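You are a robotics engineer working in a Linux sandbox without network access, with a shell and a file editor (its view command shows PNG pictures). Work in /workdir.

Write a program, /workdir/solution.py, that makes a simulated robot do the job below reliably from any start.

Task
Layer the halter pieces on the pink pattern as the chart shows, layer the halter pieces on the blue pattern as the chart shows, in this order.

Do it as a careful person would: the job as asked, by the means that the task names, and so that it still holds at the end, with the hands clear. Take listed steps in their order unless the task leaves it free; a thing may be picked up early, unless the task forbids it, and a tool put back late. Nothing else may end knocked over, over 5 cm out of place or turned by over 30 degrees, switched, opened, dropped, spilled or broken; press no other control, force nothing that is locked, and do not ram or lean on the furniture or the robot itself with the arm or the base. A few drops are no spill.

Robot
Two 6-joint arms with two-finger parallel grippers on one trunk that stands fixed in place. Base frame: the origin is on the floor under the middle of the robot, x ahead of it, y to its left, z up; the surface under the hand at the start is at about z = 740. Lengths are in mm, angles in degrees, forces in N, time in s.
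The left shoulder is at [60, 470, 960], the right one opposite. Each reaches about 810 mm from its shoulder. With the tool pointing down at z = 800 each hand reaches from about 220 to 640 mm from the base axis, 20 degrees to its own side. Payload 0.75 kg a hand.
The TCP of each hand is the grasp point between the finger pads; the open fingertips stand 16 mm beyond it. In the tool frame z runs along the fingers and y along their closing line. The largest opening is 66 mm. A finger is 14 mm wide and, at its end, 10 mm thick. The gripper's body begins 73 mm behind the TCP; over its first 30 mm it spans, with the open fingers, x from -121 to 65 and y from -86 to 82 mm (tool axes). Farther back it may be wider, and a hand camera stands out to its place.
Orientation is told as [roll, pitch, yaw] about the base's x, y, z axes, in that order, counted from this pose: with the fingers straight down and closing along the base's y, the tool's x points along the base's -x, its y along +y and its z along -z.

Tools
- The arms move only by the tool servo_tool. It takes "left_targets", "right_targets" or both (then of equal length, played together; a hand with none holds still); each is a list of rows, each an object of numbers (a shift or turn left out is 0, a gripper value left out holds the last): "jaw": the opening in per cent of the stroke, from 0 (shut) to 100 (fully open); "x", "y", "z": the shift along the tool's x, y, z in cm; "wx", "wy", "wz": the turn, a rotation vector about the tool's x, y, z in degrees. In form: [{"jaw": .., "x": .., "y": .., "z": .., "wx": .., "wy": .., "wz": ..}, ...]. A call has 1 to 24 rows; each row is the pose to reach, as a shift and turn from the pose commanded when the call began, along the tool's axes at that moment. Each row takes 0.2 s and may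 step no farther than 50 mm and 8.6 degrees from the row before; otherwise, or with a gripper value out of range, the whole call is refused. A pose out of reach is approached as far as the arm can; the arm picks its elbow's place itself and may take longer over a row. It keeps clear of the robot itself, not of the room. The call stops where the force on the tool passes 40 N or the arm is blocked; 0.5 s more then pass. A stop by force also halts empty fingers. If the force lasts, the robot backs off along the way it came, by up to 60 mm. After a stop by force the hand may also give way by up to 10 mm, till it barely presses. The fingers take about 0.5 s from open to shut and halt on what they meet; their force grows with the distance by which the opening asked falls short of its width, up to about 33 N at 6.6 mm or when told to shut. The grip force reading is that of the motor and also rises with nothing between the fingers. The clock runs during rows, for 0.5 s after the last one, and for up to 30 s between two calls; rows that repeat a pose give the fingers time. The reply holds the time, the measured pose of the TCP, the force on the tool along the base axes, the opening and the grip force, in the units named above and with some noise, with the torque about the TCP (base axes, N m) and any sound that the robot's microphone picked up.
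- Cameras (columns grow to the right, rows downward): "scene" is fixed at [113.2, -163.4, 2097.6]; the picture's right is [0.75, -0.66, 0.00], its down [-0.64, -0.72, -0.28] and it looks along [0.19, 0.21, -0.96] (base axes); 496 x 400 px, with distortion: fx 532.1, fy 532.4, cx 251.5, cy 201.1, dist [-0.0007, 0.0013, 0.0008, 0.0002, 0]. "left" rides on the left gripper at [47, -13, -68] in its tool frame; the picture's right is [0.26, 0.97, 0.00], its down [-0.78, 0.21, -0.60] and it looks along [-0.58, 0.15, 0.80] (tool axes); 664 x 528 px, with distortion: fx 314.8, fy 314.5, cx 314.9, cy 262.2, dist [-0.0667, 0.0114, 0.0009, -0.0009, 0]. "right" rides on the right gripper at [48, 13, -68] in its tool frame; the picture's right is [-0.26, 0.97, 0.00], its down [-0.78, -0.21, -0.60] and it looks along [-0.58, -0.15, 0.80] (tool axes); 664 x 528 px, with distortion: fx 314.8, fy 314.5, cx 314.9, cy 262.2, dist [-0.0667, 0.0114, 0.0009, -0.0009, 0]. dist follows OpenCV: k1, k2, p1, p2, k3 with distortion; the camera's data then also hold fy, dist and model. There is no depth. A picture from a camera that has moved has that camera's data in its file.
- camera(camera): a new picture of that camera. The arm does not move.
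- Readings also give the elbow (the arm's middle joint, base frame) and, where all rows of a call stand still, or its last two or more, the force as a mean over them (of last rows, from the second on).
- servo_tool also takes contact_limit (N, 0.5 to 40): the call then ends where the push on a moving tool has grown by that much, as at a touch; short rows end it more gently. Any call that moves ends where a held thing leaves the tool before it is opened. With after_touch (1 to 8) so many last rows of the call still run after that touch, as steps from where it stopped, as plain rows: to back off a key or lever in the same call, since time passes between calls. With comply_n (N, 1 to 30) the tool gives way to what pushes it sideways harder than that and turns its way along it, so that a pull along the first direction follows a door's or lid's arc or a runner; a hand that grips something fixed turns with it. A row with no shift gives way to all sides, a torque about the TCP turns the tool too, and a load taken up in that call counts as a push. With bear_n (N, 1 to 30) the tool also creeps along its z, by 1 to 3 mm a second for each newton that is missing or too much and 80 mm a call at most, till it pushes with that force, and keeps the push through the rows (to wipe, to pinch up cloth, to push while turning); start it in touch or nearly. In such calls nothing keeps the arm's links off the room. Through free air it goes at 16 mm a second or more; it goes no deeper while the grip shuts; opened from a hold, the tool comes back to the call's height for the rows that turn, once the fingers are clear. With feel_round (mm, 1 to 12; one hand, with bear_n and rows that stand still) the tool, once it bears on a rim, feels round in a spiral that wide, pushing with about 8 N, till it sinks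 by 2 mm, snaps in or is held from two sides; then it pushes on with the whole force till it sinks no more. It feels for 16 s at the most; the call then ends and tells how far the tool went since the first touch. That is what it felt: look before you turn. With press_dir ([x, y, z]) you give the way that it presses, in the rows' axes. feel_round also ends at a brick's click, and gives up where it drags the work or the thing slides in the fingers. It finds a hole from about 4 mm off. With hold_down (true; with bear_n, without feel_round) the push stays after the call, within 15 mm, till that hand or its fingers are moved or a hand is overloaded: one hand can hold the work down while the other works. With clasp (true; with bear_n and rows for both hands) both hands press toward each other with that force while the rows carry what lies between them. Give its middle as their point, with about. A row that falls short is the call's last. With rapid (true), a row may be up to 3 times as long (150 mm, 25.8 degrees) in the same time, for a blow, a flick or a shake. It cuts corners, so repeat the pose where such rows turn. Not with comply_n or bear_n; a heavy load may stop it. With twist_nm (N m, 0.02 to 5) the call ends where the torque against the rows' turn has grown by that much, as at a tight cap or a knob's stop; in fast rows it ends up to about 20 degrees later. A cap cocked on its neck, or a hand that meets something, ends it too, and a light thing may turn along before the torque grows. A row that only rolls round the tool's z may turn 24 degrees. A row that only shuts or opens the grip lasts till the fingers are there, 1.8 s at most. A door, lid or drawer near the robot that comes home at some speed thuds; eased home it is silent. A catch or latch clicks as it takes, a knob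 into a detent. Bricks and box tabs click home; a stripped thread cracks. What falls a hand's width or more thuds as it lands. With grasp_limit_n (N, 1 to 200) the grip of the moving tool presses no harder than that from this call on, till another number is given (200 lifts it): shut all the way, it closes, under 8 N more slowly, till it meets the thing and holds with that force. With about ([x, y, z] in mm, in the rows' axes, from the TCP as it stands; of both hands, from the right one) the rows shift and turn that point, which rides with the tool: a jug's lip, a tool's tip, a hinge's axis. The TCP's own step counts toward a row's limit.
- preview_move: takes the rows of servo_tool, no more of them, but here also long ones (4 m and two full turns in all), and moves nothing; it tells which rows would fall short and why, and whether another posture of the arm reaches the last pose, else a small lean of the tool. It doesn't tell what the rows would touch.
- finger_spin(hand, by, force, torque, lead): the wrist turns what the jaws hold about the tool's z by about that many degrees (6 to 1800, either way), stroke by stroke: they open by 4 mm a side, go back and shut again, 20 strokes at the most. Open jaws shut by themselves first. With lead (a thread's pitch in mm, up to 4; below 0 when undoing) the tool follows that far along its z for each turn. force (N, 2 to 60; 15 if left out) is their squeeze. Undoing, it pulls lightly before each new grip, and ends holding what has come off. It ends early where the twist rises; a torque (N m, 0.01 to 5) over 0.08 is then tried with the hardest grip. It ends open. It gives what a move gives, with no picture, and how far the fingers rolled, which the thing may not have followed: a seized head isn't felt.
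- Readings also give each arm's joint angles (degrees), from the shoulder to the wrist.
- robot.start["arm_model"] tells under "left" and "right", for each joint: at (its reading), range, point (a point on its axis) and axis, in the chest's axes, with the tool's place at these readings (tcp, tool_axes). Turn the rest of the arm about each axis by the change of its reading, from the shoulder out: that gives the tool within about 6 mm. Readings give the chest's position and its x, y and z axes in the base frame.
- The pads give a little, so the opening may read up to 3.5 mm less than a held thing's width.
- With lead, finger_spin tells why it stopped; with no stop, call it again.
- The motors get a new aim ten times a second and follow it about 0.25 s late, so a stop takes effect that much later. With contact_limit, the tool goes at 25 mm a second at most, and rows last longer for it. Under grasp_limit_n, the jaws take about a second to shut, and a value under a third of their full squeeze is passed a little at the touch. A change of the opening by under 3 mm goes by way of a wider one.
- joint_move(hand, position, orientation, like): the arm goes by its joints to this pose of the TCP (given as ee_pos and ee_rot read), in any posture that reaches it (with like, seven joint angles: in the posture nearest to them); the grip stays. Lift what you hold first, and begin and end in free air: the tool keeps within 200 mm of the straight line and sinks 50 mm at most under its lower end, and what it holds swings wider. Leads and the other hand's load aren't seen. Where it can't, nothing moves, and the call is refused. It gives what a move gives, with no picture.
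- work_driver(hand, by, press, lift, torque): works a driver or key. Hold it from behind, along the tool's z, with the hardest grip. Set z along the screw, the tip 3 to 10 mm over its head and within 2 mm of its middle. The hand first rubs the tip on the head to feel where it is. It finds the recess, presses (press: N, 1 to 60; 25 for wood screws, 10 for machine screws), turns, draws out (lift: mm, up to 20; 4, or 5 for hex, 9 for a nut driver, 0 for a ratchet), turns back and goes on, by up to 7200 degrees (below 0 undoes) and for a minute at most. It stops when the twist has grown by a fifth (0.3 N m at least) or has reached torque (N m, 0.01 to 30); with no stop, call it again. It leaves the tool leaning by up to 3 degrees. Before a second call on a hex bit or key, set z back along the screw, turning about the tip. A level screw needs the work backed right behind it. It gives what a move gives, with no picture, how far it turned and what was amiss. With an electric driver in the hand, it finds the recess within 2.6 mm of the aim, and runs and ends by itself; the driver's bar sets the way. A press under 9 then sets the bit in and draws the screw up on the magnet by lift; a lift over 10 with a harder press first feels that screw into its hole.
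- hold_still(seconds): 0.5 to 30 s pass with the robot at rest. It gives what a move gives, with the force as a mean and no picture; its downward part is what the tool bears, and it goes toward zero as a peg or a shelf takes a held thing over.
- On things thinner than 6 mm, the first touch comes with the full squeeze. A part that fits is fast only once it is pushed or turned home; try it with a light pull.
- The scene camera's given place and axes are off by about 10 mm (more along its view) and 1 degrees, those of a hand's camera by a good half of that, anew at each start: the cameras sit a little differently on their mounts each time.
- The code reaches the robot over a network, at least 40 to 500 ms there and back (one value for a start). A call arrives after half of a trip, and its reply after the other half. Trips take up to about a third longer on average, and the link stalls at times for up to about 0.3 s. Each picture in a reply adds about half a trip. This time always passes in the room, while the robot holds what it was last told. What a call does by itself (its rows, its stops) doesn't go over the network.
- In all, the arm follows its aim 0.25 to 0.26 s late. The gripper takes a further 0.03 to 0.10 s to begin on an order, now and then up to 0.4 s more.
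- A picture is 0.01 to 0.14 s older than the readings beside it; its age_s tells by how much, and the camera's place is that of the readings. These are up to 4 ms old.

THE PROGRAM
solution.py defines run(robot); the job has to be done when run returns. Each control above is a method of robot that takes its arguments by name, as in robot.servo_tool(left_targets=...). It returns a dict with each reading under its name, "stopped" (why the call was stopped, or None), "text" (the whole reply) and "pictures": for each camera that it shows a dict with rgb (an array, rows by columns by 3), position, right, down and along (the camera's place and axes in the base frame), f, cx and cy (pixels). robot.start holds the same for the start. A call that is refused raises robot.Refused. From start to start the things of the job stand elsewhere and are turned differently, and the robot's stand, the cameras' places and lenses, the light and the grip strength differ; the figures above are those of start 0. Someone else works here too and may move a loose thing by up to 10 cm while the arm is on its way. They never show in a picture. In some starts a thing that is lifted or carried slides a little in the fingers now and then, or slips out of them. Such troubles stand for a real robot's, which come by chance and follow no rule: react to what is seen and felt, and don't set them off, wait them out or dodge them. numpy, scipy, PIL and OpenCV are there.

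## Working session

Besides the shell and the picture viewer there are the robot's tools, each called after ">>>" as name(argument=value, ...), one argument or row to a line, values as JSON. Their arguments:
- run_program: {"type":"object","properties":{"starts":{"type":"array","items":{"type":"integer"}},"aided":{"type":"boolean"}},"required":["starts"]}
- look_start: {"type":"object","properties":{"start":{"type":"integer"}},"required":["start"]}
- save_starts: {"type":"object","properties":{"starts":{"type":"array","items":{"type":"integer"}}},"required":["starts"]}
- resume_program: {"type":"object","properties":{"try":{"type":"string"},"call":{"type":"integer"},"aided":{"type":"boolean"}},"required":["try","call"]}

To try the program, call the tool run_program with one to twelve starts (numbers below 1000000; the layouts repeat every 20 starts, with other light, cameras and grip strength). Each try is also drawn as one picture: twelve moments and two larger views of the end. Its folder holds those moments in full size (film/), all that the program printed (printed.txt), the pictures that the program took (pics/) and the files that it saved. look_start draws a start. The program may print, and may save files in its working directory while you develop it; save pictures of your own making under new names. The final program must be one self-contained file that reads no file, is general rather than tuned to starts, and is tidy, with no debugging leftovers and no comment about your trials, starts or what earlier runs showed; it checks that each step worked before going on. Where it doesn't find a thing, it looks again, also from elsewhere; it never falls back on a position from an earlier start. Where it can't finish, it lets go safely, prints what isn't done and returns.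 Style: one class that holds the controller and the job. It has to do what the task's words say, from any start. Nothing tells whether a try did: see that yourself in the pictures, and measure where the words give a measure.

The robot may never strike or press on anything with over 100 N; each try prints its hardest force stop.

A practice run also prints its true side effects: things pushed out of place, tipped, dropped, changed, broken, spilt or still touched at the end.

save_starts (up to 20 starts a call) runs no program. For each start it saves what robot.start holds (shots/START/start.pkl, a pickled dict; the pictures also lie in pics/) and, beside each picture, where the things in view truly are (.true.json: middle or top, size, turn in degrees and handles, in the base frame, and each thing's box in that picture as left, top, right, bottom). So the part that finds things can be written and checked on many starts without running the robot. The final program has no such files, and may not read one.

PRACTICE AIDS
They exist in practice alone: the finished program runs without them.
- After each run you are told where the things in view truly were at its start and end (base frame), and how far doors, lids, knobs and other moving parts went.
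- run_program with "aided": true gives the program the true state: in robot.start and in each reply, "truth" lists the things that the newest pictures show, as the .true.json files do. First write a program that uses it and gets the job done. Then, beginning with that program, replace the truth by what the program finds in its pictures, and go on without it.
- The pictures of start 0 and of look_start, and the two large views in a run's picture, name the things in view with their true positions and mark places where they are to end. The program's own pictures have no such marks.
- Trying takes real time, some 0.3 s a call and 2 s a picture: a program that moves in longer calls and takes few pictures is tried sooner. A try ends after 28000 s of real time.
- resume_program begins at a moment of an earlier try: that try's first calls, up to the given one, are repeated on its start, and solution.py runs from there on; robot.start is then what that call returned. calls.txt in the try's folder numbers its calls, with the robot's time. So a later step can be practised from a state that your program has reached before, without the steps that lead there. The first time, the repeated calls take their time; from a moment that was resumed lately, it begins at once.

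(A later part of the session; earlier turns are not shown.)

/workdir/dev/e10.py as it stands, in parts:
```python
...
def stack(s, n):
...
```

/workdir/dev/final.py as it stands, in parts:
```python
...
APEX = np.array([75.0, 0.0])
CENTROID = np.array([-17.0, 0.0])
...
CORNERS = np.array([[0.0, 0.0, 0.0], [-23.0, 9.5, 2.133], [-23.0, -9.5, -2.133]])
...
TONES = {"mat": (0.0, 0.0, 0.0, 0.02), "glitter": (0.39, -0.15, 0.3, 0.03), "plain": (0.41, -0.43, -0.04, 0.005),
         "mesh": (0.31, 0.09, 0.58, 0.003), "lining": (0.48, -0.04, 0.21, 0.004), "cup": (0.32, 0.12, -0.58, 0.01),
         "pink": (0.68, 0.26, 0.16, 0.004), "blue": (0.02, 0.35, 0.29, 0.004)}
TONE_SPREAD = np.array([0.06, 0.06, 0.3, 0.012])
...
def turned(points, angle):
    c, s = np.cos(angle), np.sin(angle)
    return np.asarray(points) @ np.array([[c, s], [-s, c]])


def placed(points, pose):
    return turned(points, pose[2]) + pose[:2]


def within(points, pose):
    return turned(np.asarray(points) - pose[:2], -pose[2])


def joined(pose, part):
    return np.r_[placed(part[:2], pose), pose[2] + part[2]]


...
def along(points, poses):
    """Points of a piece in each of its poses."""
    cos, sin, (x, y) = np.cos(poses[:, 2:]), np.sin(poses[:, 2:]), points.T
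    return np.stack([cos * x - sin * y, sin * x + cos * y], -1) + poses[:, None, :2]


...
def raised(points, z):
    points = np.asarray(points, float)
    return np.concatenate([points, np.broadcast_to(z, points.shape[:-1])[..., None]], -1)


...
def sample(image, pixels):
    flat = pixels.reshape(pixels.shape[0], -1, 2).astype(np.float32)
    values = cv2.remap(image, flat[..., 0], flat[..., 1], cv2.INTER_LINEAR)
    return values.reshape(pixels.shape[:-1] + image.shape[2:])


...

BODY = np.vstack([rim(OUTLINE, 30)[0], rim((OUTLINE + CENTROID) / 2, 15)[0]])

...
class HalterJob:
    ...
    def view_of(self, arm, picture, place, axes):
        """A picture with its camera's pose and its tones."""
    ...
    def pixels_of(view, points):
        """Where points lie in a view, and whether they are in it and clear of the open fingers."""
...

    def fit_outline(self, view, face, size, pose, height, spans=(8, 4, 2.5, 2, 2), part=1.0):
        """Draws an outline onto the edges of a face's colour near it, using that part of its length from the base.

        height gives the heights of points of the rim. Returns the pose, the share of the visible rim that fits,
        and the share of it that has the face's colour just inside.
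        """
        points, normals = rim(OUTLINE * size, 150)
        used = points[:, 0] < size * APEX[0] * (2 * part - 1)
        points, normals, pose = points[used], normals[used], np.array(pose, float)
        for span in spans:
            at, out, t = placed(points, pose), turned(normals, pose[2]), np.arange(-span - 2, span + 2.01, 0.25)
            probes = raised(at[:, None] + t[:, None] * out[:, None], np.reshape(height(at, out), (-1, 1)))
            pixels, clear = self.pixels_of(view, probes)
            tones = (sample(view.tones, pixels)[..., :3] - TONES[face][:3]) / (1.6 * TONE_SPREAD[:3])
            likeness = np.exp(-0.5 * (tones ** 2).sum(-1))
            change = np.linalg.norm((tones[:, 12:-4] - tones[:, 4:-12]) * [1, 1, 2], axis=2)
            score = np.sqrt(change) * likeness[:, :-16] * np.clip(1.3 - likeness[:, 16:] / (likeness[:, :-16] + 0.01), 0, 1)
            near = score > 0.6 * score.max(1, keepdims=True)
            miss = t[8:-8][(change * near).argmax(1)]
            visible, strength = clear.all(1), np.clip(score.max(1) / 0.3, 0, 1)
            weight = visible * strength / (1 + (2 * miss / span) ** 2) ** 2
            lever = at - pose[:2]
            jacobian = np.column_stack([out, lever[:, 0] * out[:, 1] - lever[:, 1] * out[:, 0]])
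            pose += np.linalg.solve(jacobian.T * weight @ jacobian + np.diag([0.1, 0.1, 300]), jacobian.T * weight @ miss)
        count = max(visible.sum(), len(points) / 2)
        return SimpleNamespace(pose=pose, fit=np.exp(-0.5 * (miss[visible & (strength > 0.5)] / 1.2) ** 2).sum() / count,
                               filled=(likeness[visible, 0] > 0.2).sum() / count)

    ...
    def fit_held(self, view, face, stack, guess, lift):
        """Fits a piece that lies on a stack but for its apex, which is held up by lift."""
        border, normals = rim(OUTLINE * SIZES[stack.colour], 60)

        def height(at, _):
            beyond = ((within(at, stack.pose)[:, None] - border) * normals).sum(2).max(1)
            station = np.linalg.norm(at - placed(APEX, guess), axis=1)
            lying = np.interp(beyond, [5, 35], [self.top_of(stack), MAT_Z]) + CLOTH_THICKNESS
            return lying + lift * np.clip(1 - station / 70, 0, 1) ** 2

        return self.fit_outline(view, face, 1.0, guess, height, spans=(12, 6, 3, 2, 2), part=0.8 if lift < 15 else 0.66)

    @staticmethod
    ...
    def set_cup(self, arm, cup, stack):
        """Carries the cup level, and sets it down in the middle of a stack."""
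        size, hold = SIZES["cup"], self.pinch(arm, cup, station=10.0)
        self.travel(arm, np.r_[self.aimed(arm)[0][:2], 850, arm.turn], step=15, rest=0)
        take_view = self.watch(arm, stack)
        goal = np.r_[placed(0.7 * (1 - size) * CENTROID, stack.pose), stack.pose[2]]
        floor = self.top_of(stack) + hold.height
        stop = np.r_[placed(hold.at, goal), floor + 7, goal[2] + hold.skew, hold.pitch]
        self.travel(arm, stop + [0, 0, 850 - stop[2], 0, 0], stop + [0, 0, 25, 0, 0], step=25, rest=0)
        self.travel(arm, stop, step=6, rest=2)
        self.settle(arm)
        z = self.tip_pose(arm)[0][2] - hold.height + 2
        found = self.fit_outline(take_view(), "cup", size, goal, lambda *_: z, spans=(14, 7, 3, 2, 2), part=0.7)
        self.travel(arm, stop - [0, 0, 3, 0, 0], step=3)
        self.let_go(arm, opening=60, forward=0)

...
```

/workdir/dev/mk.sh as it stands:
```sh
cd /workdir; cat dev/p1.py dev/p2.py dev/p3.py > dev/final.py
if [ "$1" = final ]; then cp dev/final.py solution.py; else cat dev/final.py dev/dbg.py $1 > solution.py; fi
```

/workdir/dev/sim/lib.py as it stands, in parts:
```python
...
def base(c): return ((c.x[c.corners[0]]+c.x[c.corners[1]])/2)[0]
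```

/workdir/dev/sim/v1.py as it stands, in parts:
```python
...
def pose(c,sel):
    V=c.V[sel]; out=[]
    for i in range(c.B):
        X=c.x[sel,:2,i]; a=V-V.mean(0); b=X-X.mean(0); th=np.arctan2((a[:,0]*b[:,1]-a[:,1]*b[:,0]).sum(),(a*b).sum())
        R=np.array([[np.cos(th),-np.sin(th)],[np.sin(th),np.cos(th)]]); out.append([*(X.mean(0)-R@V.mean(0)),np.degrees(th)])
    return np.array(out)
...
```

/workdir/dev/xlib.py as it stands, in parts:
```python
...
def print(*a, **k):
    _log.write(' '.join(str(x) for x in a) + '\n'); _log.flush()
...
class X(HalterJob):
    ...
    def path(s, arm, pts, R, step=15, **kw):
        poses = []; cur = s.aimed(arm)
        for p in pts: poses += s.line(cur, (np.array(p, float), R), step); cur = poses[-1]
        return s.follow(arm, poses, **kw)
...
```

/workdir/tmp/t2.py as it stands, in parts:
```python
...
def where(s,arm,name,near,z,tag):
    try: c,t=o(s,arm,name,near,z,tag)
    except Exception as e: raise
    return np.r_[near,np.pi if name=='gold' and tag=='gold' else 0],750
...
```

```bash
cd /workdir; ls runs | tr '\n' ' ' | tail -c 600; echo; for d in runs/025_start{1,0,2,12,15,16} ; do echo == $d; grep -E "^  tow|see |pinch|SHORT" $d/log.txt | sed -n '3,14p' | cut -c1-130; done; grep -m3 -n "bear" runs/026_start4/calls.txt | cut -c1-300
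```

```text
8 020_start3 020_start4 020_start5 020_start6 020_start8 020_start9 021_start0 021_start1 021_start15 021_start16 021_start2 021_start3 021_start4 021_start5 022_start0 022_start1 022_start12 022_start15 022_start16 022_start2 022_start3 022_start4 023_start16 024_start0 024_start1 024_start12 024_start15 024_start16 024_start19 024_start2 024_start3 024_start4 024_start5 025_start0 025_start1 025_start12 025_start15 025_start16 025_start2 025_start3 025_start4 025_start5 025_start6 025_start7 025_start8 026_start0 026_start1 026_start12 026_start15 026_start2 026_start3 026_start4 026_start5 
== runs/025_start1
 see glitter l [309.6 314.3] -180.0 fit 0.88 1.00 t78
  tow flip l corner 0 facing -1 bend 60.0 cost 129 to [340.4 359.9] 60.0
  pinch l [-7.  -2.3] h 0.5 pitch 0.0 skew 0.0 o 1.6 lands 1 stops 1
 see plain l [344.2 347.6] 64.1 fit 0.97 1.00 t119
  tow home l corner -1 facing 1 bend -64.2 cost 93 to [309.1 141.2] -0.0
  pinch l [-8.6 -0.1] h 0.6 pitch 0.0 skew 0.0 o 1.7 lands 1 stops 0
 see lining r [309.4 -31.9] -0.0 fit 0.95 1.00 t172
  pinch l [-6.8  0.1] h 1.0 pitch -12.0 skew 0.0 o 1.2 lands 1 stops 0
 see glitter r [486.2 -31.8] -179.8 fit 0.91 1.00 t244
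  tow flip r corner 0 facing -1 bend -12.0 cost 160 to [426.9 -16.1] -11.8
  pinch r [-8.1  3. ] h 0.6 pitch 0.0 skew 0.0 o 2.0 lands 1 stops 1
 see plain l [449.9  -1. ] -10.3 fit 0.94 1.00 t289
== runs/025_start0
 see glitter l [364.8 467.7] 179.9 fit 0.85 1.00 t74
  tow flip l corner 0 facing -1 bend 60.0 cost 129 to [395.5 513.3] 59.9
  pinch l [-7.  -1.2] h 0.1 pitch 0.0 skew 0.0 o 1.8 lands 1 stops 1
 see plain l [402.3 510.8] 68.3 fit 0.88 0.98 t118
  tow home l corner -1 facing 1 bend -68.3 cost 57 to [364.  294.8] -0.1
  pinch l [-6.   1.5] h 0.8 pitch 0.0 skew 0.0 o 1.6 lands 1 stops 1
 see lining l [364.4 121.7] -0.1 fit 0.89 1.00 t173
  pinch l [-8.5  2.8] h 0.2 pitch 0.0 skew 0.0 o 1.2 lands 1 stops 1
 see glitter l [541.1 121.6] -180.0 fit 0.84 1.00 t338
  tow flip l corner 0 facing -1 bend -12.0 cost 111 to [521. 129.] -12.0
  pinch l [-4.8 -0.6] h 1.2 pitch 0.0 skew 0.0 o 1.6 lands 1 stops 1
 see plain l [533.4 116. ] -11.1 fit 0.98 1.00 t377
== runs/025_start2
 see glitter l [312.3 462.8] -180.0 fit 0.91 1.00 t74
  tow flip l corner 0 facing -1 bend 60.0 cost 152 to [343.  508.4] 60.0
  pinch l [-10.3  -2.3] h 0.4 pitch 0.0 skew 0.0 o 1.8 lands 2 stops 1
 see plain l [334.5 508.9] 52.8 fit 0.29 0.39 t120
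  tow home l corner -1 facing 1 bend -52.8 cost 70 to [311.8 289.7] 0.0
  pinch l [-6.9 -0.4] h 0.4 pitch 0.0 skew 0.0 o 1.0 lands 1 stops 1
== runs/025_start12
 see glitter l [306.3 410.7] 179.8 fit 0.90 1.00 t84
  tow flip l corner 0 facing -1 bend 60.0 cost 145 to [337.2 456.2] 59.8
  pinch l [-9.6 -3.2] h -0.1 pitch 0.0 skew 0.0 o 1.8 lands 2 stops 0
 see plain l [338.1 462.1] 64.0 fit 0.94 1.00 t142
  tow home l corner -1 facing 1 bend -64.0 cost 52 to [305.8 237.7] 0.0
  pinch l [-7.7 -1.1] h 0.3 pitch 0.0 skew 0.0 o 1.7 lands 1 stops 1
 see lining l [306.   64.7] -0.0 fit 0.94 1.00 t193
  pinch l [-6.5  1.7] h 0.2 pitch 0.0 skew -0.0 o 1.4 lands 1 stops 1
 see glitter l [482.8  64.6] 179.9 fit 0.91 1.00 t264
  tow flip l corner 0 facing -1 bend 0.0 cost 138 to [420.8  64.6] -0.1
  pinch l [-8.7 -1.6] h 0.1 pitch 0.0 skew -0.0 o 1.7 lands 1 stops 0
 see plain l [459.4  71.8] 6.1 fit 0.92 1.00 t312
== runs/025_start15
 see glitter l [359.6 414.5] -180.0 fit 0.95 1.00 t77
  tow flip l corner 0 facing -1 bend 48.0 cost 124 to [414.7 460.6] 48.0
  pinch l [-7.1 -1.6] h -0.3 pitch 0.0 skew 0.0 o 2.3 lands 1 stops 1
 see plain l [426.1 460.5] 52.3 fit 0.93 1.00 t124
  tow home l corner -1 facing 1 bend -52.3 cost 112 to [359.2 241.3] -0.0
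 see plain l [427.9 458.5] 55.5 fit 0.94 1.00 t197
  tow home l corner -1 facing 1 bend -55.5 cost 178 to [359.2 241.3] -0.0
  pinch l [-7.8  0.1] h 0.3 pitch 0.0 skew 0.0 o 1.4 lands 1 stops 1
 see lining l [359.3  68.4] -0.0 fit 0.97 1.00 t252
  pinch l [-5.6  2. ] h 0.2 pitch 0.0 skew 0.0 o 1.4 lands 1 stops 0
 see glitter l [536.   68.3] -180.0 fit 0.95 1.00 t422
  tow flip l corner 0 facing -1 bend 0.0 cost 198 to [474.   68.3] 0.0
== runs/025_start16
 see glitter l [258.9 363.8] -180.0 fit 0.95 1.00 t88
  tow flip l corner 0 facing -1 bend 72.0 cost 203 to [265.9 403.9] 72.0
  SHORT  row 2 (row 2: the arm would meet the robot's body; short by 10.0 mm and 0.0 degrees)
  SHORT  row 1 (row 1: the arm would meet the robot's body; short by 7.0 mm and 1.0 degrees)
  SHORT  row 1 (row 1: the arm would meet the robot's body; short by 7.0 mm and 1.0 degrees)
  SHORT  row 1 (row 1: the arm would meet the robot's body; short by 17.0 mm and 1.0 degrees)
 see glitter l [258.9 363.8] -180.0 fit 0.95 1.00 t164
  tow flip l corner 0 facing -1 bend 72.0 cost 203 to [265.8 403.9] 72.0
  SHORT  row 1 (row 1: the arm would meet the robot's body; short by 5.0 mm and 1.0 degrees)
  SHORT  row 1 (row 1: the arm would meet the robot's body; short by 13.0 mm and 2.0 degrees)
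  SHORT  row 1 (row 1: the arm would meet the robot's body; short by 16.0 mm and 1.0 degrees)
  SHORT  row 2 (row 2: the arm would meet the robot's body; short by 6.0 mm and 1.0 degrees)
```

View /workdir/start0/pics/000_scene.png

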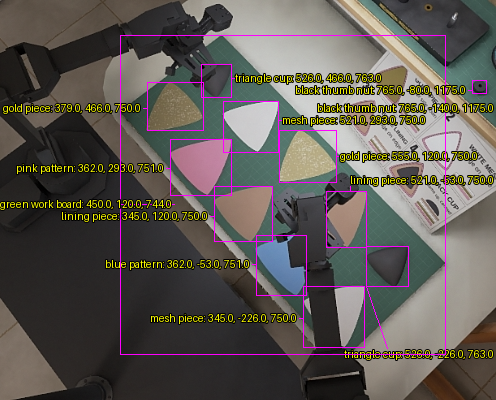

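```bash
cd /workdir; ls runs/026_start4/*.png | tr '\n' ' '; ls tmp | tr '\n' ' '; cat dev/mont.py; cat tmp/t.py | head -20
```

```text
runs/026_start4/film.png runs/026_start4/p_001_survey.png runs/026_start4/p_011_lane.png runs/026_start4/p_014_lane.png runs/026_start4/x_002_seepink_left.png runs/026_start4/x_003_seegold_right.png runs/026_start4/x_004_rub_right.png runs/026_start4/x_005_seegold_right.png runs/026_start4/x_006_rub_right.png runs/026_start4/x_007_seegold_right.png runs/026_start4/x_008_rub_right.png runs/026_start4/x_009_seegold_right.png runs/026_start4/x_010_seegold_left.png runs/026_start4/x_012_release_left.png runs/026_start4/x_013_seegold_left.png runs/026_start4/x_015_release_left.png runs/026_start4/x_016_donegold_left.png runs/026_start4/x_017_stack_left.png runs/026_start4/x_018_rub_left.png runs/026_start4/x_019_stack_left.png runs/026_start4/x_020_rub_left.png runs/026_start4/x_021_stack_left.png runs/026_start4/x_022_rub_left.png runs/026_start4/x_023_stack_left.png runs/026_start4/x_024_rub_left.png runs/026_start4/x_025_stack_left.png M.pkl a.png a1.png a2.png b.png col.py e21t.py lane.py m0.png m1.png o0.txt o16.txt o2.txt o3.txt t.py t2.py t3.py v1.py v2.py w w0 w1 w15 w16 w2 w3 import sys,cv2,numpy as np,glob,os
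# usage: mont.py out cols scale files...
out,cols,scale=sys.argv[1],int(sys.argv[2]),float(sys.argv[3])
ims=[]
for f in sys.argv[4:]:
    a=cv2.imread(f)
    if 'left' in os.path.basename(f) or 'right' in os.path.basename(f): a=cv2.rotate(a,cv2.ROTATE_180)
    a=cv2.resize(a,(int(664*scale),int(528*scale)),interpolation=cv2.INTER_AREA if scale<1 else cv2.INTER_CUBIC)
    cv2.putText(a,os.path.basename(f)[:-4],(4,16),0,0.5,(0,255,255),1)
    ims.append(a)
while len(ims)%cols: ims.append(np.zeros_like(ims[0]))
cv2.imwrite(out,np.vstack([np.hstack(ims[i:i+cols]) for i in range(0,len(ims),cols)]))
import sys, os, time; sys.path[:0]=['/workdir','/workdir/dev']
d = f'/workdir/tmp/w{sys.argv[1]}'; os.system(f'rm -rf {d}; mkdir -p {d}'); os.chdir(d)
import solution as m, fake, numpy as np
r=fake.Fake(int(sys.argv[1]),m)
m.HalterJob.find_fingertips=lambda *a:1
t0=time.time(); m.run(r); print(open('log.txt').read()); print(r.t, r.calls, r.pics, time.time()-t0)
```

```bash
cd /workdir; python - <<'E'
import re
s=open('dev/p2.py').read()
s=s.replace('''    def fit_outline(self, view, face, size, pose, height, spans=(8, 4, 2.5, 2, 2), part=1.0):
        """Draws an outline onto the edges of a face's colour near it, using that part of its length from the base.
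''','''    def fit_outline(self, view, face, size, pose, height, spans=(8, 4, 2.5, 2, 2), part=(CENTROID, np.inf)):
        """Draws an outline onto the edges of a face's colour near it, using the part within a radius of a point.
''')
s=s.replace('''        used = points[:, 0] < size * APEX[0] * (2 * part - 1)
''','''        used = np.linalg.norm(points - part[0], axis=1) < part[1]
''')
s=s.replace('''        return self.fit_outline(view, face, 1.0, guess, height, spans=(12, 6, 3, 2, 2), part=0.8 if lift < 15 else 0.66)
''','''        return self.fit_outline(view, face, 1.0, guess, height, (12, 6, 3, 2, 2), (-APEX, 123 if lift < 15 else 107))

    def find_corners(self, view, face, pose, z):
        """Where the three corners of a piece near a pose lie, each by itself, and how well the worst of them fits."""
        span = np.arange(-125.0, 126)
        cells = placed(CENTROID, pose) + np.stack(np.meshgrid(span, span, indexing="ij"), -1)
        pixels, clear = self.pixels_of(view, raised(cells, z))
        colours = np.array(list(TONES.values()))[:, :3]
        distance = np.linalg.norm((sample(view.tones, pixels)[..., None, :3] - colours) / TONE_SPREAD[:3], axis=-1)
        labels = ndimage.label(ndimage.binary_opening(clear & (distance.argmin(-1) == list(TONES).index(face))))[0]
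        cloth = cells[labels == np.bincount(labels[85:-85, 85:-85].ravel(), minlength=2)[1:].argmax() + 1]
        if len(cloth) < 3000:
            return None, 0.0
        corners, fits = [], []
        for tip, corner in zip(TIPS, CORNERS):
            reach = within(cloth, joined(pose, corner))[:, 0]
            end = cloth[reach > reach.max() - 2].mean(0) + turned([2, 0], pose[2] + corner[2])
            found = self.fit_outline(view, face, 1.0, np.r_[end - turned(tip, pose[2]), pose[2]], lambda *_: z,
                                     (6, 4, 2.5, 2), (tip, 50))
            corners.append(placed(tip, found.pose) if found.fit > 0.5 else end)
            fits.append(found.fit)
        return np.array(corners), min(fits)
''')
open('dev/p2.py','w').write(s)
s=open('dev/p1.py').read()
s=s.replace('''BODY = np.vstack''','''TIPS = along(APEX[None], CORNERS)[:, 0]
BODY = np.vstack''')
open('dev/p1.py','w').write(s)
s=open('dev/p3.py').read()
s=s.replace("spans=(14, 7, 3, 2, 2), part=0.7)","(14, 7, 3, 2, 2), (-size * APEX, 80))")
open('dev/p3.py','w').write(s)
E
sh dev/mk.sh final
cat > tmp/cv.py <<'E'
import sys, pickle, cv2, numpy as np; sys.path[:0]=['/workdir/dev']
import final as m
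from types import SimpleNamespace as NS
np.set_printoptions(precision=1, suppress=True, linewidth=170)
def load(f):
    d=pickle.load(open(f[:-4]+'.pkl','rb')); pic=dict(d['pic'],rgb=cv2.imread(f[:-4]+'.png')[:,:,::-1].copy())
    st=pickle.load(open('/workdir/shots/0/start.pkl','rb'))
    J=m.HalterJob(NS(start=st)); arm=J.arms[d['hand']]; arm.expected[21:]=d['shift']
    return J, J.view_of(arm,pic,d['place'],d['axes']), d
def top(J,view,centre,z,half=110,k=2):
    g=np.arange(half,-half,-1/k); cells=centre+np.stack(np.meshgrid(g,g,indexing='ij'),-1)
    px,_=J.pixels_of(view,m.raised(cells,z)); im=m.sample(view.picture['rgb'][:,:,::-1].copy(),px)
    return im, lambda p: tuple(np.rint((half-(p-centre))[::-1]*k).astype(int).tolist())
if __name__=='__main__':
    ims=[]
    for f in sys.argv[2:]:
        J,view,d=load(f); pose=d['stacks']['pink']['pose']; z=m.PATTERN_Z+1.4
        c,fit=J.find_corners(view,'plain',pose,z); im,to=top(J,view,m.placed(m.CENTROID,pose)+[12,0],z,105,1.6)
        for p in m.placed(m.TIPS,pose): cv2.drawMarker(im,to(p),(255,0,0),cv2.MARKER_CROSS,7)
        if c is not None:
            for p in c: cv2.circle(im,to(p),2,(0,0,255),-1)
            print(f[-36:], (c-m.placed(m.TIPS,pose)).round(1).tolist(), round(fit,2))
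        ims.append(im)
    while len(ims)%4: ims.append(ims[0]*0)
    cv2.imwrite(sys.argv[1],np.vstack([np.hstack(ims[i:i+4]) for i in range(0,len(ims),4)]))
E
python tmp/cv.py tmp/a.png $(ls runs/026_start4/*stack*.png | head -3) $(ls runs/026_start5/*stack*.png | sed -n '1p;5p') $(ls runs/026_start0/*stack*.png | head -3) $(ls runs/026_start2/*stack*.png | sed -n '1p;4p') $(ls runs/026_start12/*stack*.png | sed -n '1p;5p')
```

```text
runs/026_start4/x_017_stack_left.png [[-3.3, -1.4], [-2.3, -7.6], [13.9, -2.1]] 0.57
runs/026_start4/x_019_stack_left.png [[-1.6, 1.1], [-5.7, -11.7], [9.2, -7.4]] 0.88
runs/026_start4/x_021_stack_left.png [[0.2, 0.8], [-0.3, -4.3], [5.6, -1.3]] 0.96
runs/026_start5/x_017_stack_left.png [[0.3, -26.5], [10.5, -14.5], [-4.4, -10.5]] 0.89
runs/026_start5/x_025_stack_left.png [[0.4, -4.0], [4.7, -2.4], [-0.3, 0.6]] 0.96
runs/026_start0/x_017_stack_left.png [[-3.9, -6.0], [-0.6, -10.8], [15.6, -5.4]] 0.48
runs/026_start0/x_019_stack_left.png [[-4.6, -10.0], [-1.1, -7.3], [0.9, -5.7]] 0.86
runs/026_start0/x_021_stack_left.png [[4.0, -3.1], [4.4, -5.2], [8.3, -3.4]] 0.98
runs/026_start2/x_017_stack_left.png [[-3.8, 0.2], [-0.5, -5.5], [13.8, -1.0]] 0.59
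runs/026_start2/x_023_stack_left.png [[-1.0, 4.6], [-0.1, -5.1], [6.7, -2.0]] 0.86
uns/026_start12/x_029_stack_left.png [[-18.3, -34.3], [5.4, -21.5], [-17.3, -1.9]] 0.37
uns/026_start12/x_037_stack_left.png [[0.1, -11.8], [6.6, -10.2], [9.5, -4.6]] 0.7
```

View /workdir/tmp/a.png

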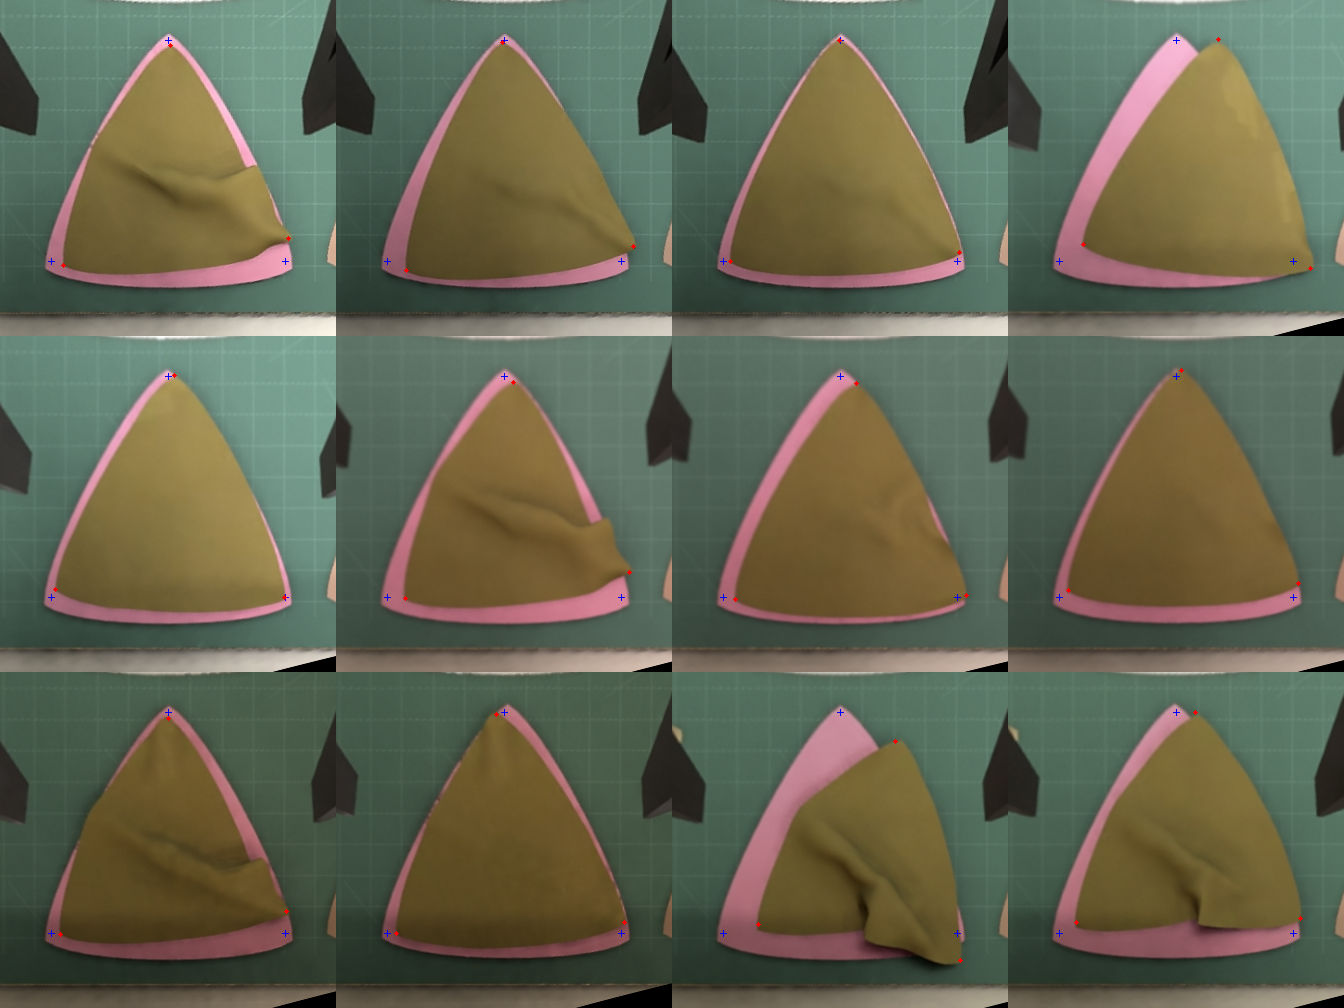

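```bash
cd /workdir; cat dev/crop.py; python dev/crop.py tmp/a.png 4 1.6 230 130 430 300 runs/026_start4/x_020_rub_left.png runs/026_start4/x_022_rub_left.png $(ls runs/026_start1/*rub*.png | sed -n 4p) $(ls runs/026_start3/*rub*.png | sed -n 4p) $(ls runs/026_start2/*rub*.png | sed -n '4,7p')
```

```text
import sys,cv2,numpy as np,os
# crop.py out cols scale x0 y0 x1 y1 files   (crop after rotating)
out,cols,scale=sys.argv[1],int(sys.argv[2]),float(sys.argv[3]); x0,y0,x1,y1=map(int,sys.argv[4:8]); ims=[]
for f in sys.argv[8:]:
    a=cv2.imread(f)
    if 'left' in os.path.basename(f) or 'right' in os.path.basename(f): a=cv2.rotate(a,cv2.ROTATE_180)
    a=cv2.resize(a[y0:y1,x0:x1],None,fx=scale,fy=scale,interpolation=cv2.INTER_AREA if scale<1 else cv2.INTER_CUBIC)
    a=(255*(a/255.)**0.8).astype(np.uint8)
    cv2.putText(a,f.split('/')[-2][4:].replace('start','s')+' '+os.path.basename(f)[2:-4],(4,14),0,0.45,(0,255,255),1); ims.append(a)
while len(ims)%cols: ims.append(np.zeros_like(ims[0]))
cv2.imwrite(out,np.vstack([np.hstack(ims[i:i+cols]) for i in range(0,len(ims),cols)]))
```

View /workdir/tmp/a.png

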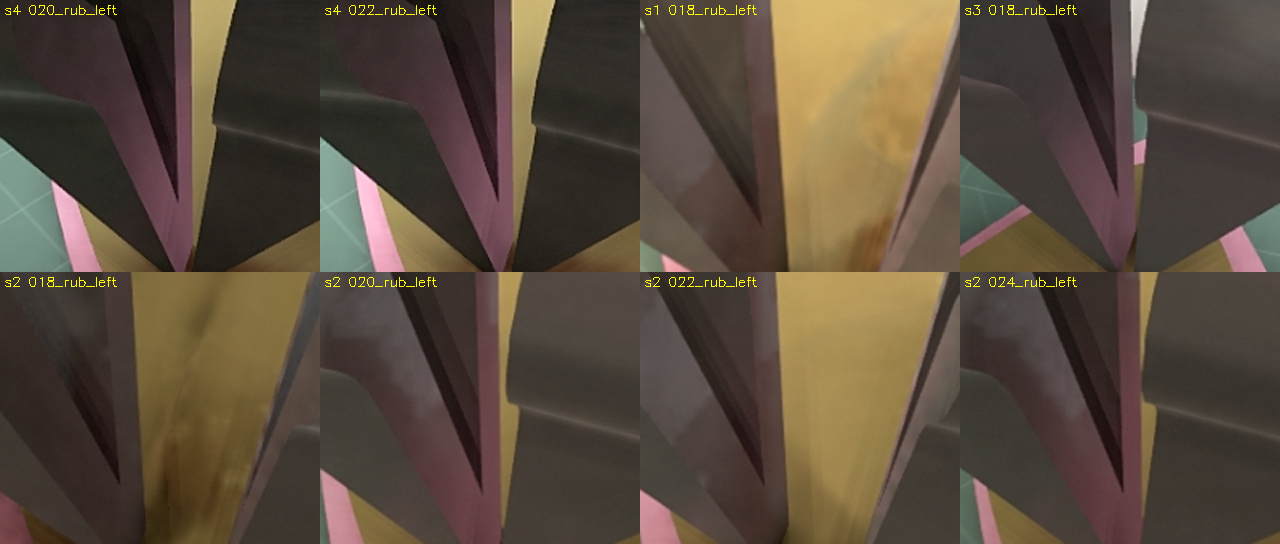

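```bash
cd /workdir; python dev/crop.py tmp/a.png 4 1.6 240 240 440 400 runs/026_start4/x_020_rub_left.png runs/026_start4/x_022_rub_left.png $(ls runs/026_start1/*rub*.png | sed -n 4p) $(ls runs/026_start3/*rub*.png | sed -n 4p) $(ls runs/026_start2/*rub*.png | sed -n '4,7p')
```

```text
(no output)
```

View /workdir/tmp/a.png

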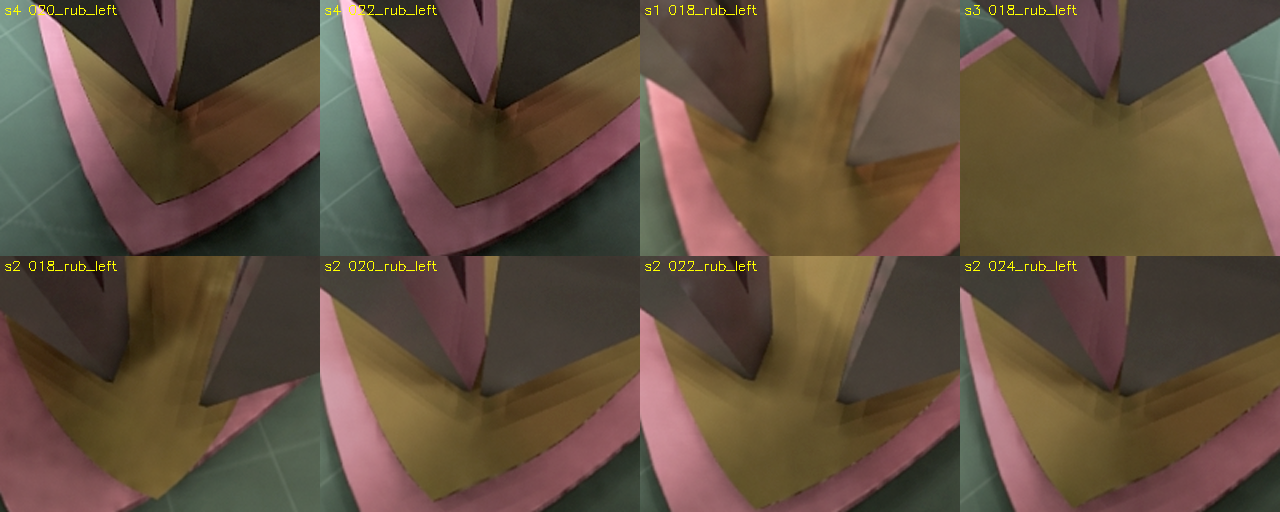

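```bash
cd /workdir; cat > tmp/cv2.py <<'E'
import sys; sys.path[:0]=['/workdir/tmp']
from cv import *
for f in sys.argv[1:]:
    J,view,d=load(f); pose=d['stacks']['pink']['pose']
    h=lambda at,out: np.where(((view.place[:2]-at)*out).sum(1)>0,m.MAT_Z+1,m.PATTERN_Z)
    r=J.fit_outline(view,'pink',1.067,pose,h,(6,4,2.5,2,2)); r2=J.fit_outline(view,'pink',1.067,pose+[3,-3,0.02],h,(6,4,2.5,2,2))
    t=[x for x in d['truth'] if 'pink' in x['name']]
    print(f[-30:-15], r.pose[:2]-pose[:2], round(np.degrees(r.pose[2]-pose[2]),1), round(r.fit,2), r2.pose[:2]-r.pose[:2], t[0]['centre'][:2] if t else '')
E
python tmp/cv2.py $(ls runs/026_start4/*stack*.png | head -3) $(ls runs/026_start5/*stack*.png ) $(ls runs/026_start0/*stack*.png | head -3) $(ls runs/026_start2/*stack*.png) $(ls runs/026_start12/*stack*.png )
```

```text
Traceback (most recent call last):
  File "/workdir/tmp/cv2.py", line 2, in <module>
    from cv import *
  File "/workdir/tmp/cv.py", line 1, in <module>
    import sys, pickle, cv2, numpy as np; sys.path[:0]=['/workdir/dev']
    ^^^^^^^^^^^^^^^^^^^^^^^^^^^^^^^^^^^^
  File "/workdir/tmp/cv2.py", line 4, in <module>
    J,view,d=load(f); pose=d['stacks']['pink']['pose']
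             ^^^^
NameError: name 'load' is not defined. Did you mean: 'float'?
```

```bash
cd /workdir; mv tmp/cv2.py tmp/rimfit.py; rm -rf tmp/__pycache__; python tmp/rimfit.py $(ls runs/026_start4/*stack*.png | head -3) $(ls runs/026_start5/*stack*.png ) $(ls runs/026_start0/*stack*.png | head -3) $(ls runs/026_start2/*stack*.png) $(ls runs/026_start12/*stack*.png )
```

```text
26_start4/x_017 [-0.2  0.3] -0.2 0.78 [ 0. -0.] [312.0, 143.0]
26_start4/x_019 [-0.6  0.6] 0.0 0.69 [0. 0.] [312.0, 143.0]
26_start4/x_021 [-0.6  0.7] -0.0 0.62 [0. 0.] [312.0, 143.0]
26_start5/x_017 [-0.6  1.1] 0.0 0.63 [0. 0.] [312.0, 143.0]
26_start5/x_019 [-0.6  1.2] 0.1 0.61 [-0. -0.] [312.0, 143.0]
26_start5/x_021 [-0.6  1.3] 0.1 0.59 [ 0. -0.] [312.0, 143.0]
26_start5/x_023 [-0.8  1.6] 0.1 0.56 [ 0. -0.] [312.0, 143.0]
26_start5/x_025 [-0.6  1.9] 0.2 0.68 [-0.  0.] [312.0, 144.0]
26_start0/x_017 [-0.7  1.2] 0.0 0.69 [ 0. -0.] [362.0, 293.0]
26_start0/x_019 [-0.7  1.2] 0.0 0.66 [-0.  0.] [362.0, 293.0]
26_start0/x_021 [-0.3  1.4] 0.1 0.59 [ 0. -0.] [362.0, 293.0]
26_start2/x_017 [-0.5 -0.9] -0.1 0.71 [0.1 0.1] [312.0, 293.0]
26_start2/x_019 [-0.3  0.1] -0.3 0.8 [ 0.2 -0.1] [312.0, 293.0]
26_start2/x_021 [ 0.5 -0.9] -1.0 0.64 [ 0.1 -0.2] [313.0, 292.0]
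26_start2/x_023 [ 0.7 -1.5] -1.1 0.67 [-0.1 -0.3] [313.0, 292.0]
26_start2/x_025 [ 0.7 -2.2] -0.5 0.68 [-0. -0.] [313.0, 292.0]
6_start12/x_029 [-0.7  1.2] 0.2 0.6 [ 0. -0.] [312.0, 243.0]
6_start12/x_031 [0.8 1.8] 0.6 0.56 [-0.   0.1] [314.0, 244.0]
6_start12/x_033 [0.7 1.6] 0.7 0.54 [-0.   0.2] [313.0, 244.0]
6_start12/x_035 [0.6 1.3] 0.8 0.5 [0.  0.1] [313.0, 244.0]
6_start12/x_037 [0.3 2. ] 0.4 0.66 [ 0. -0.] [313.0, 244.0]
```

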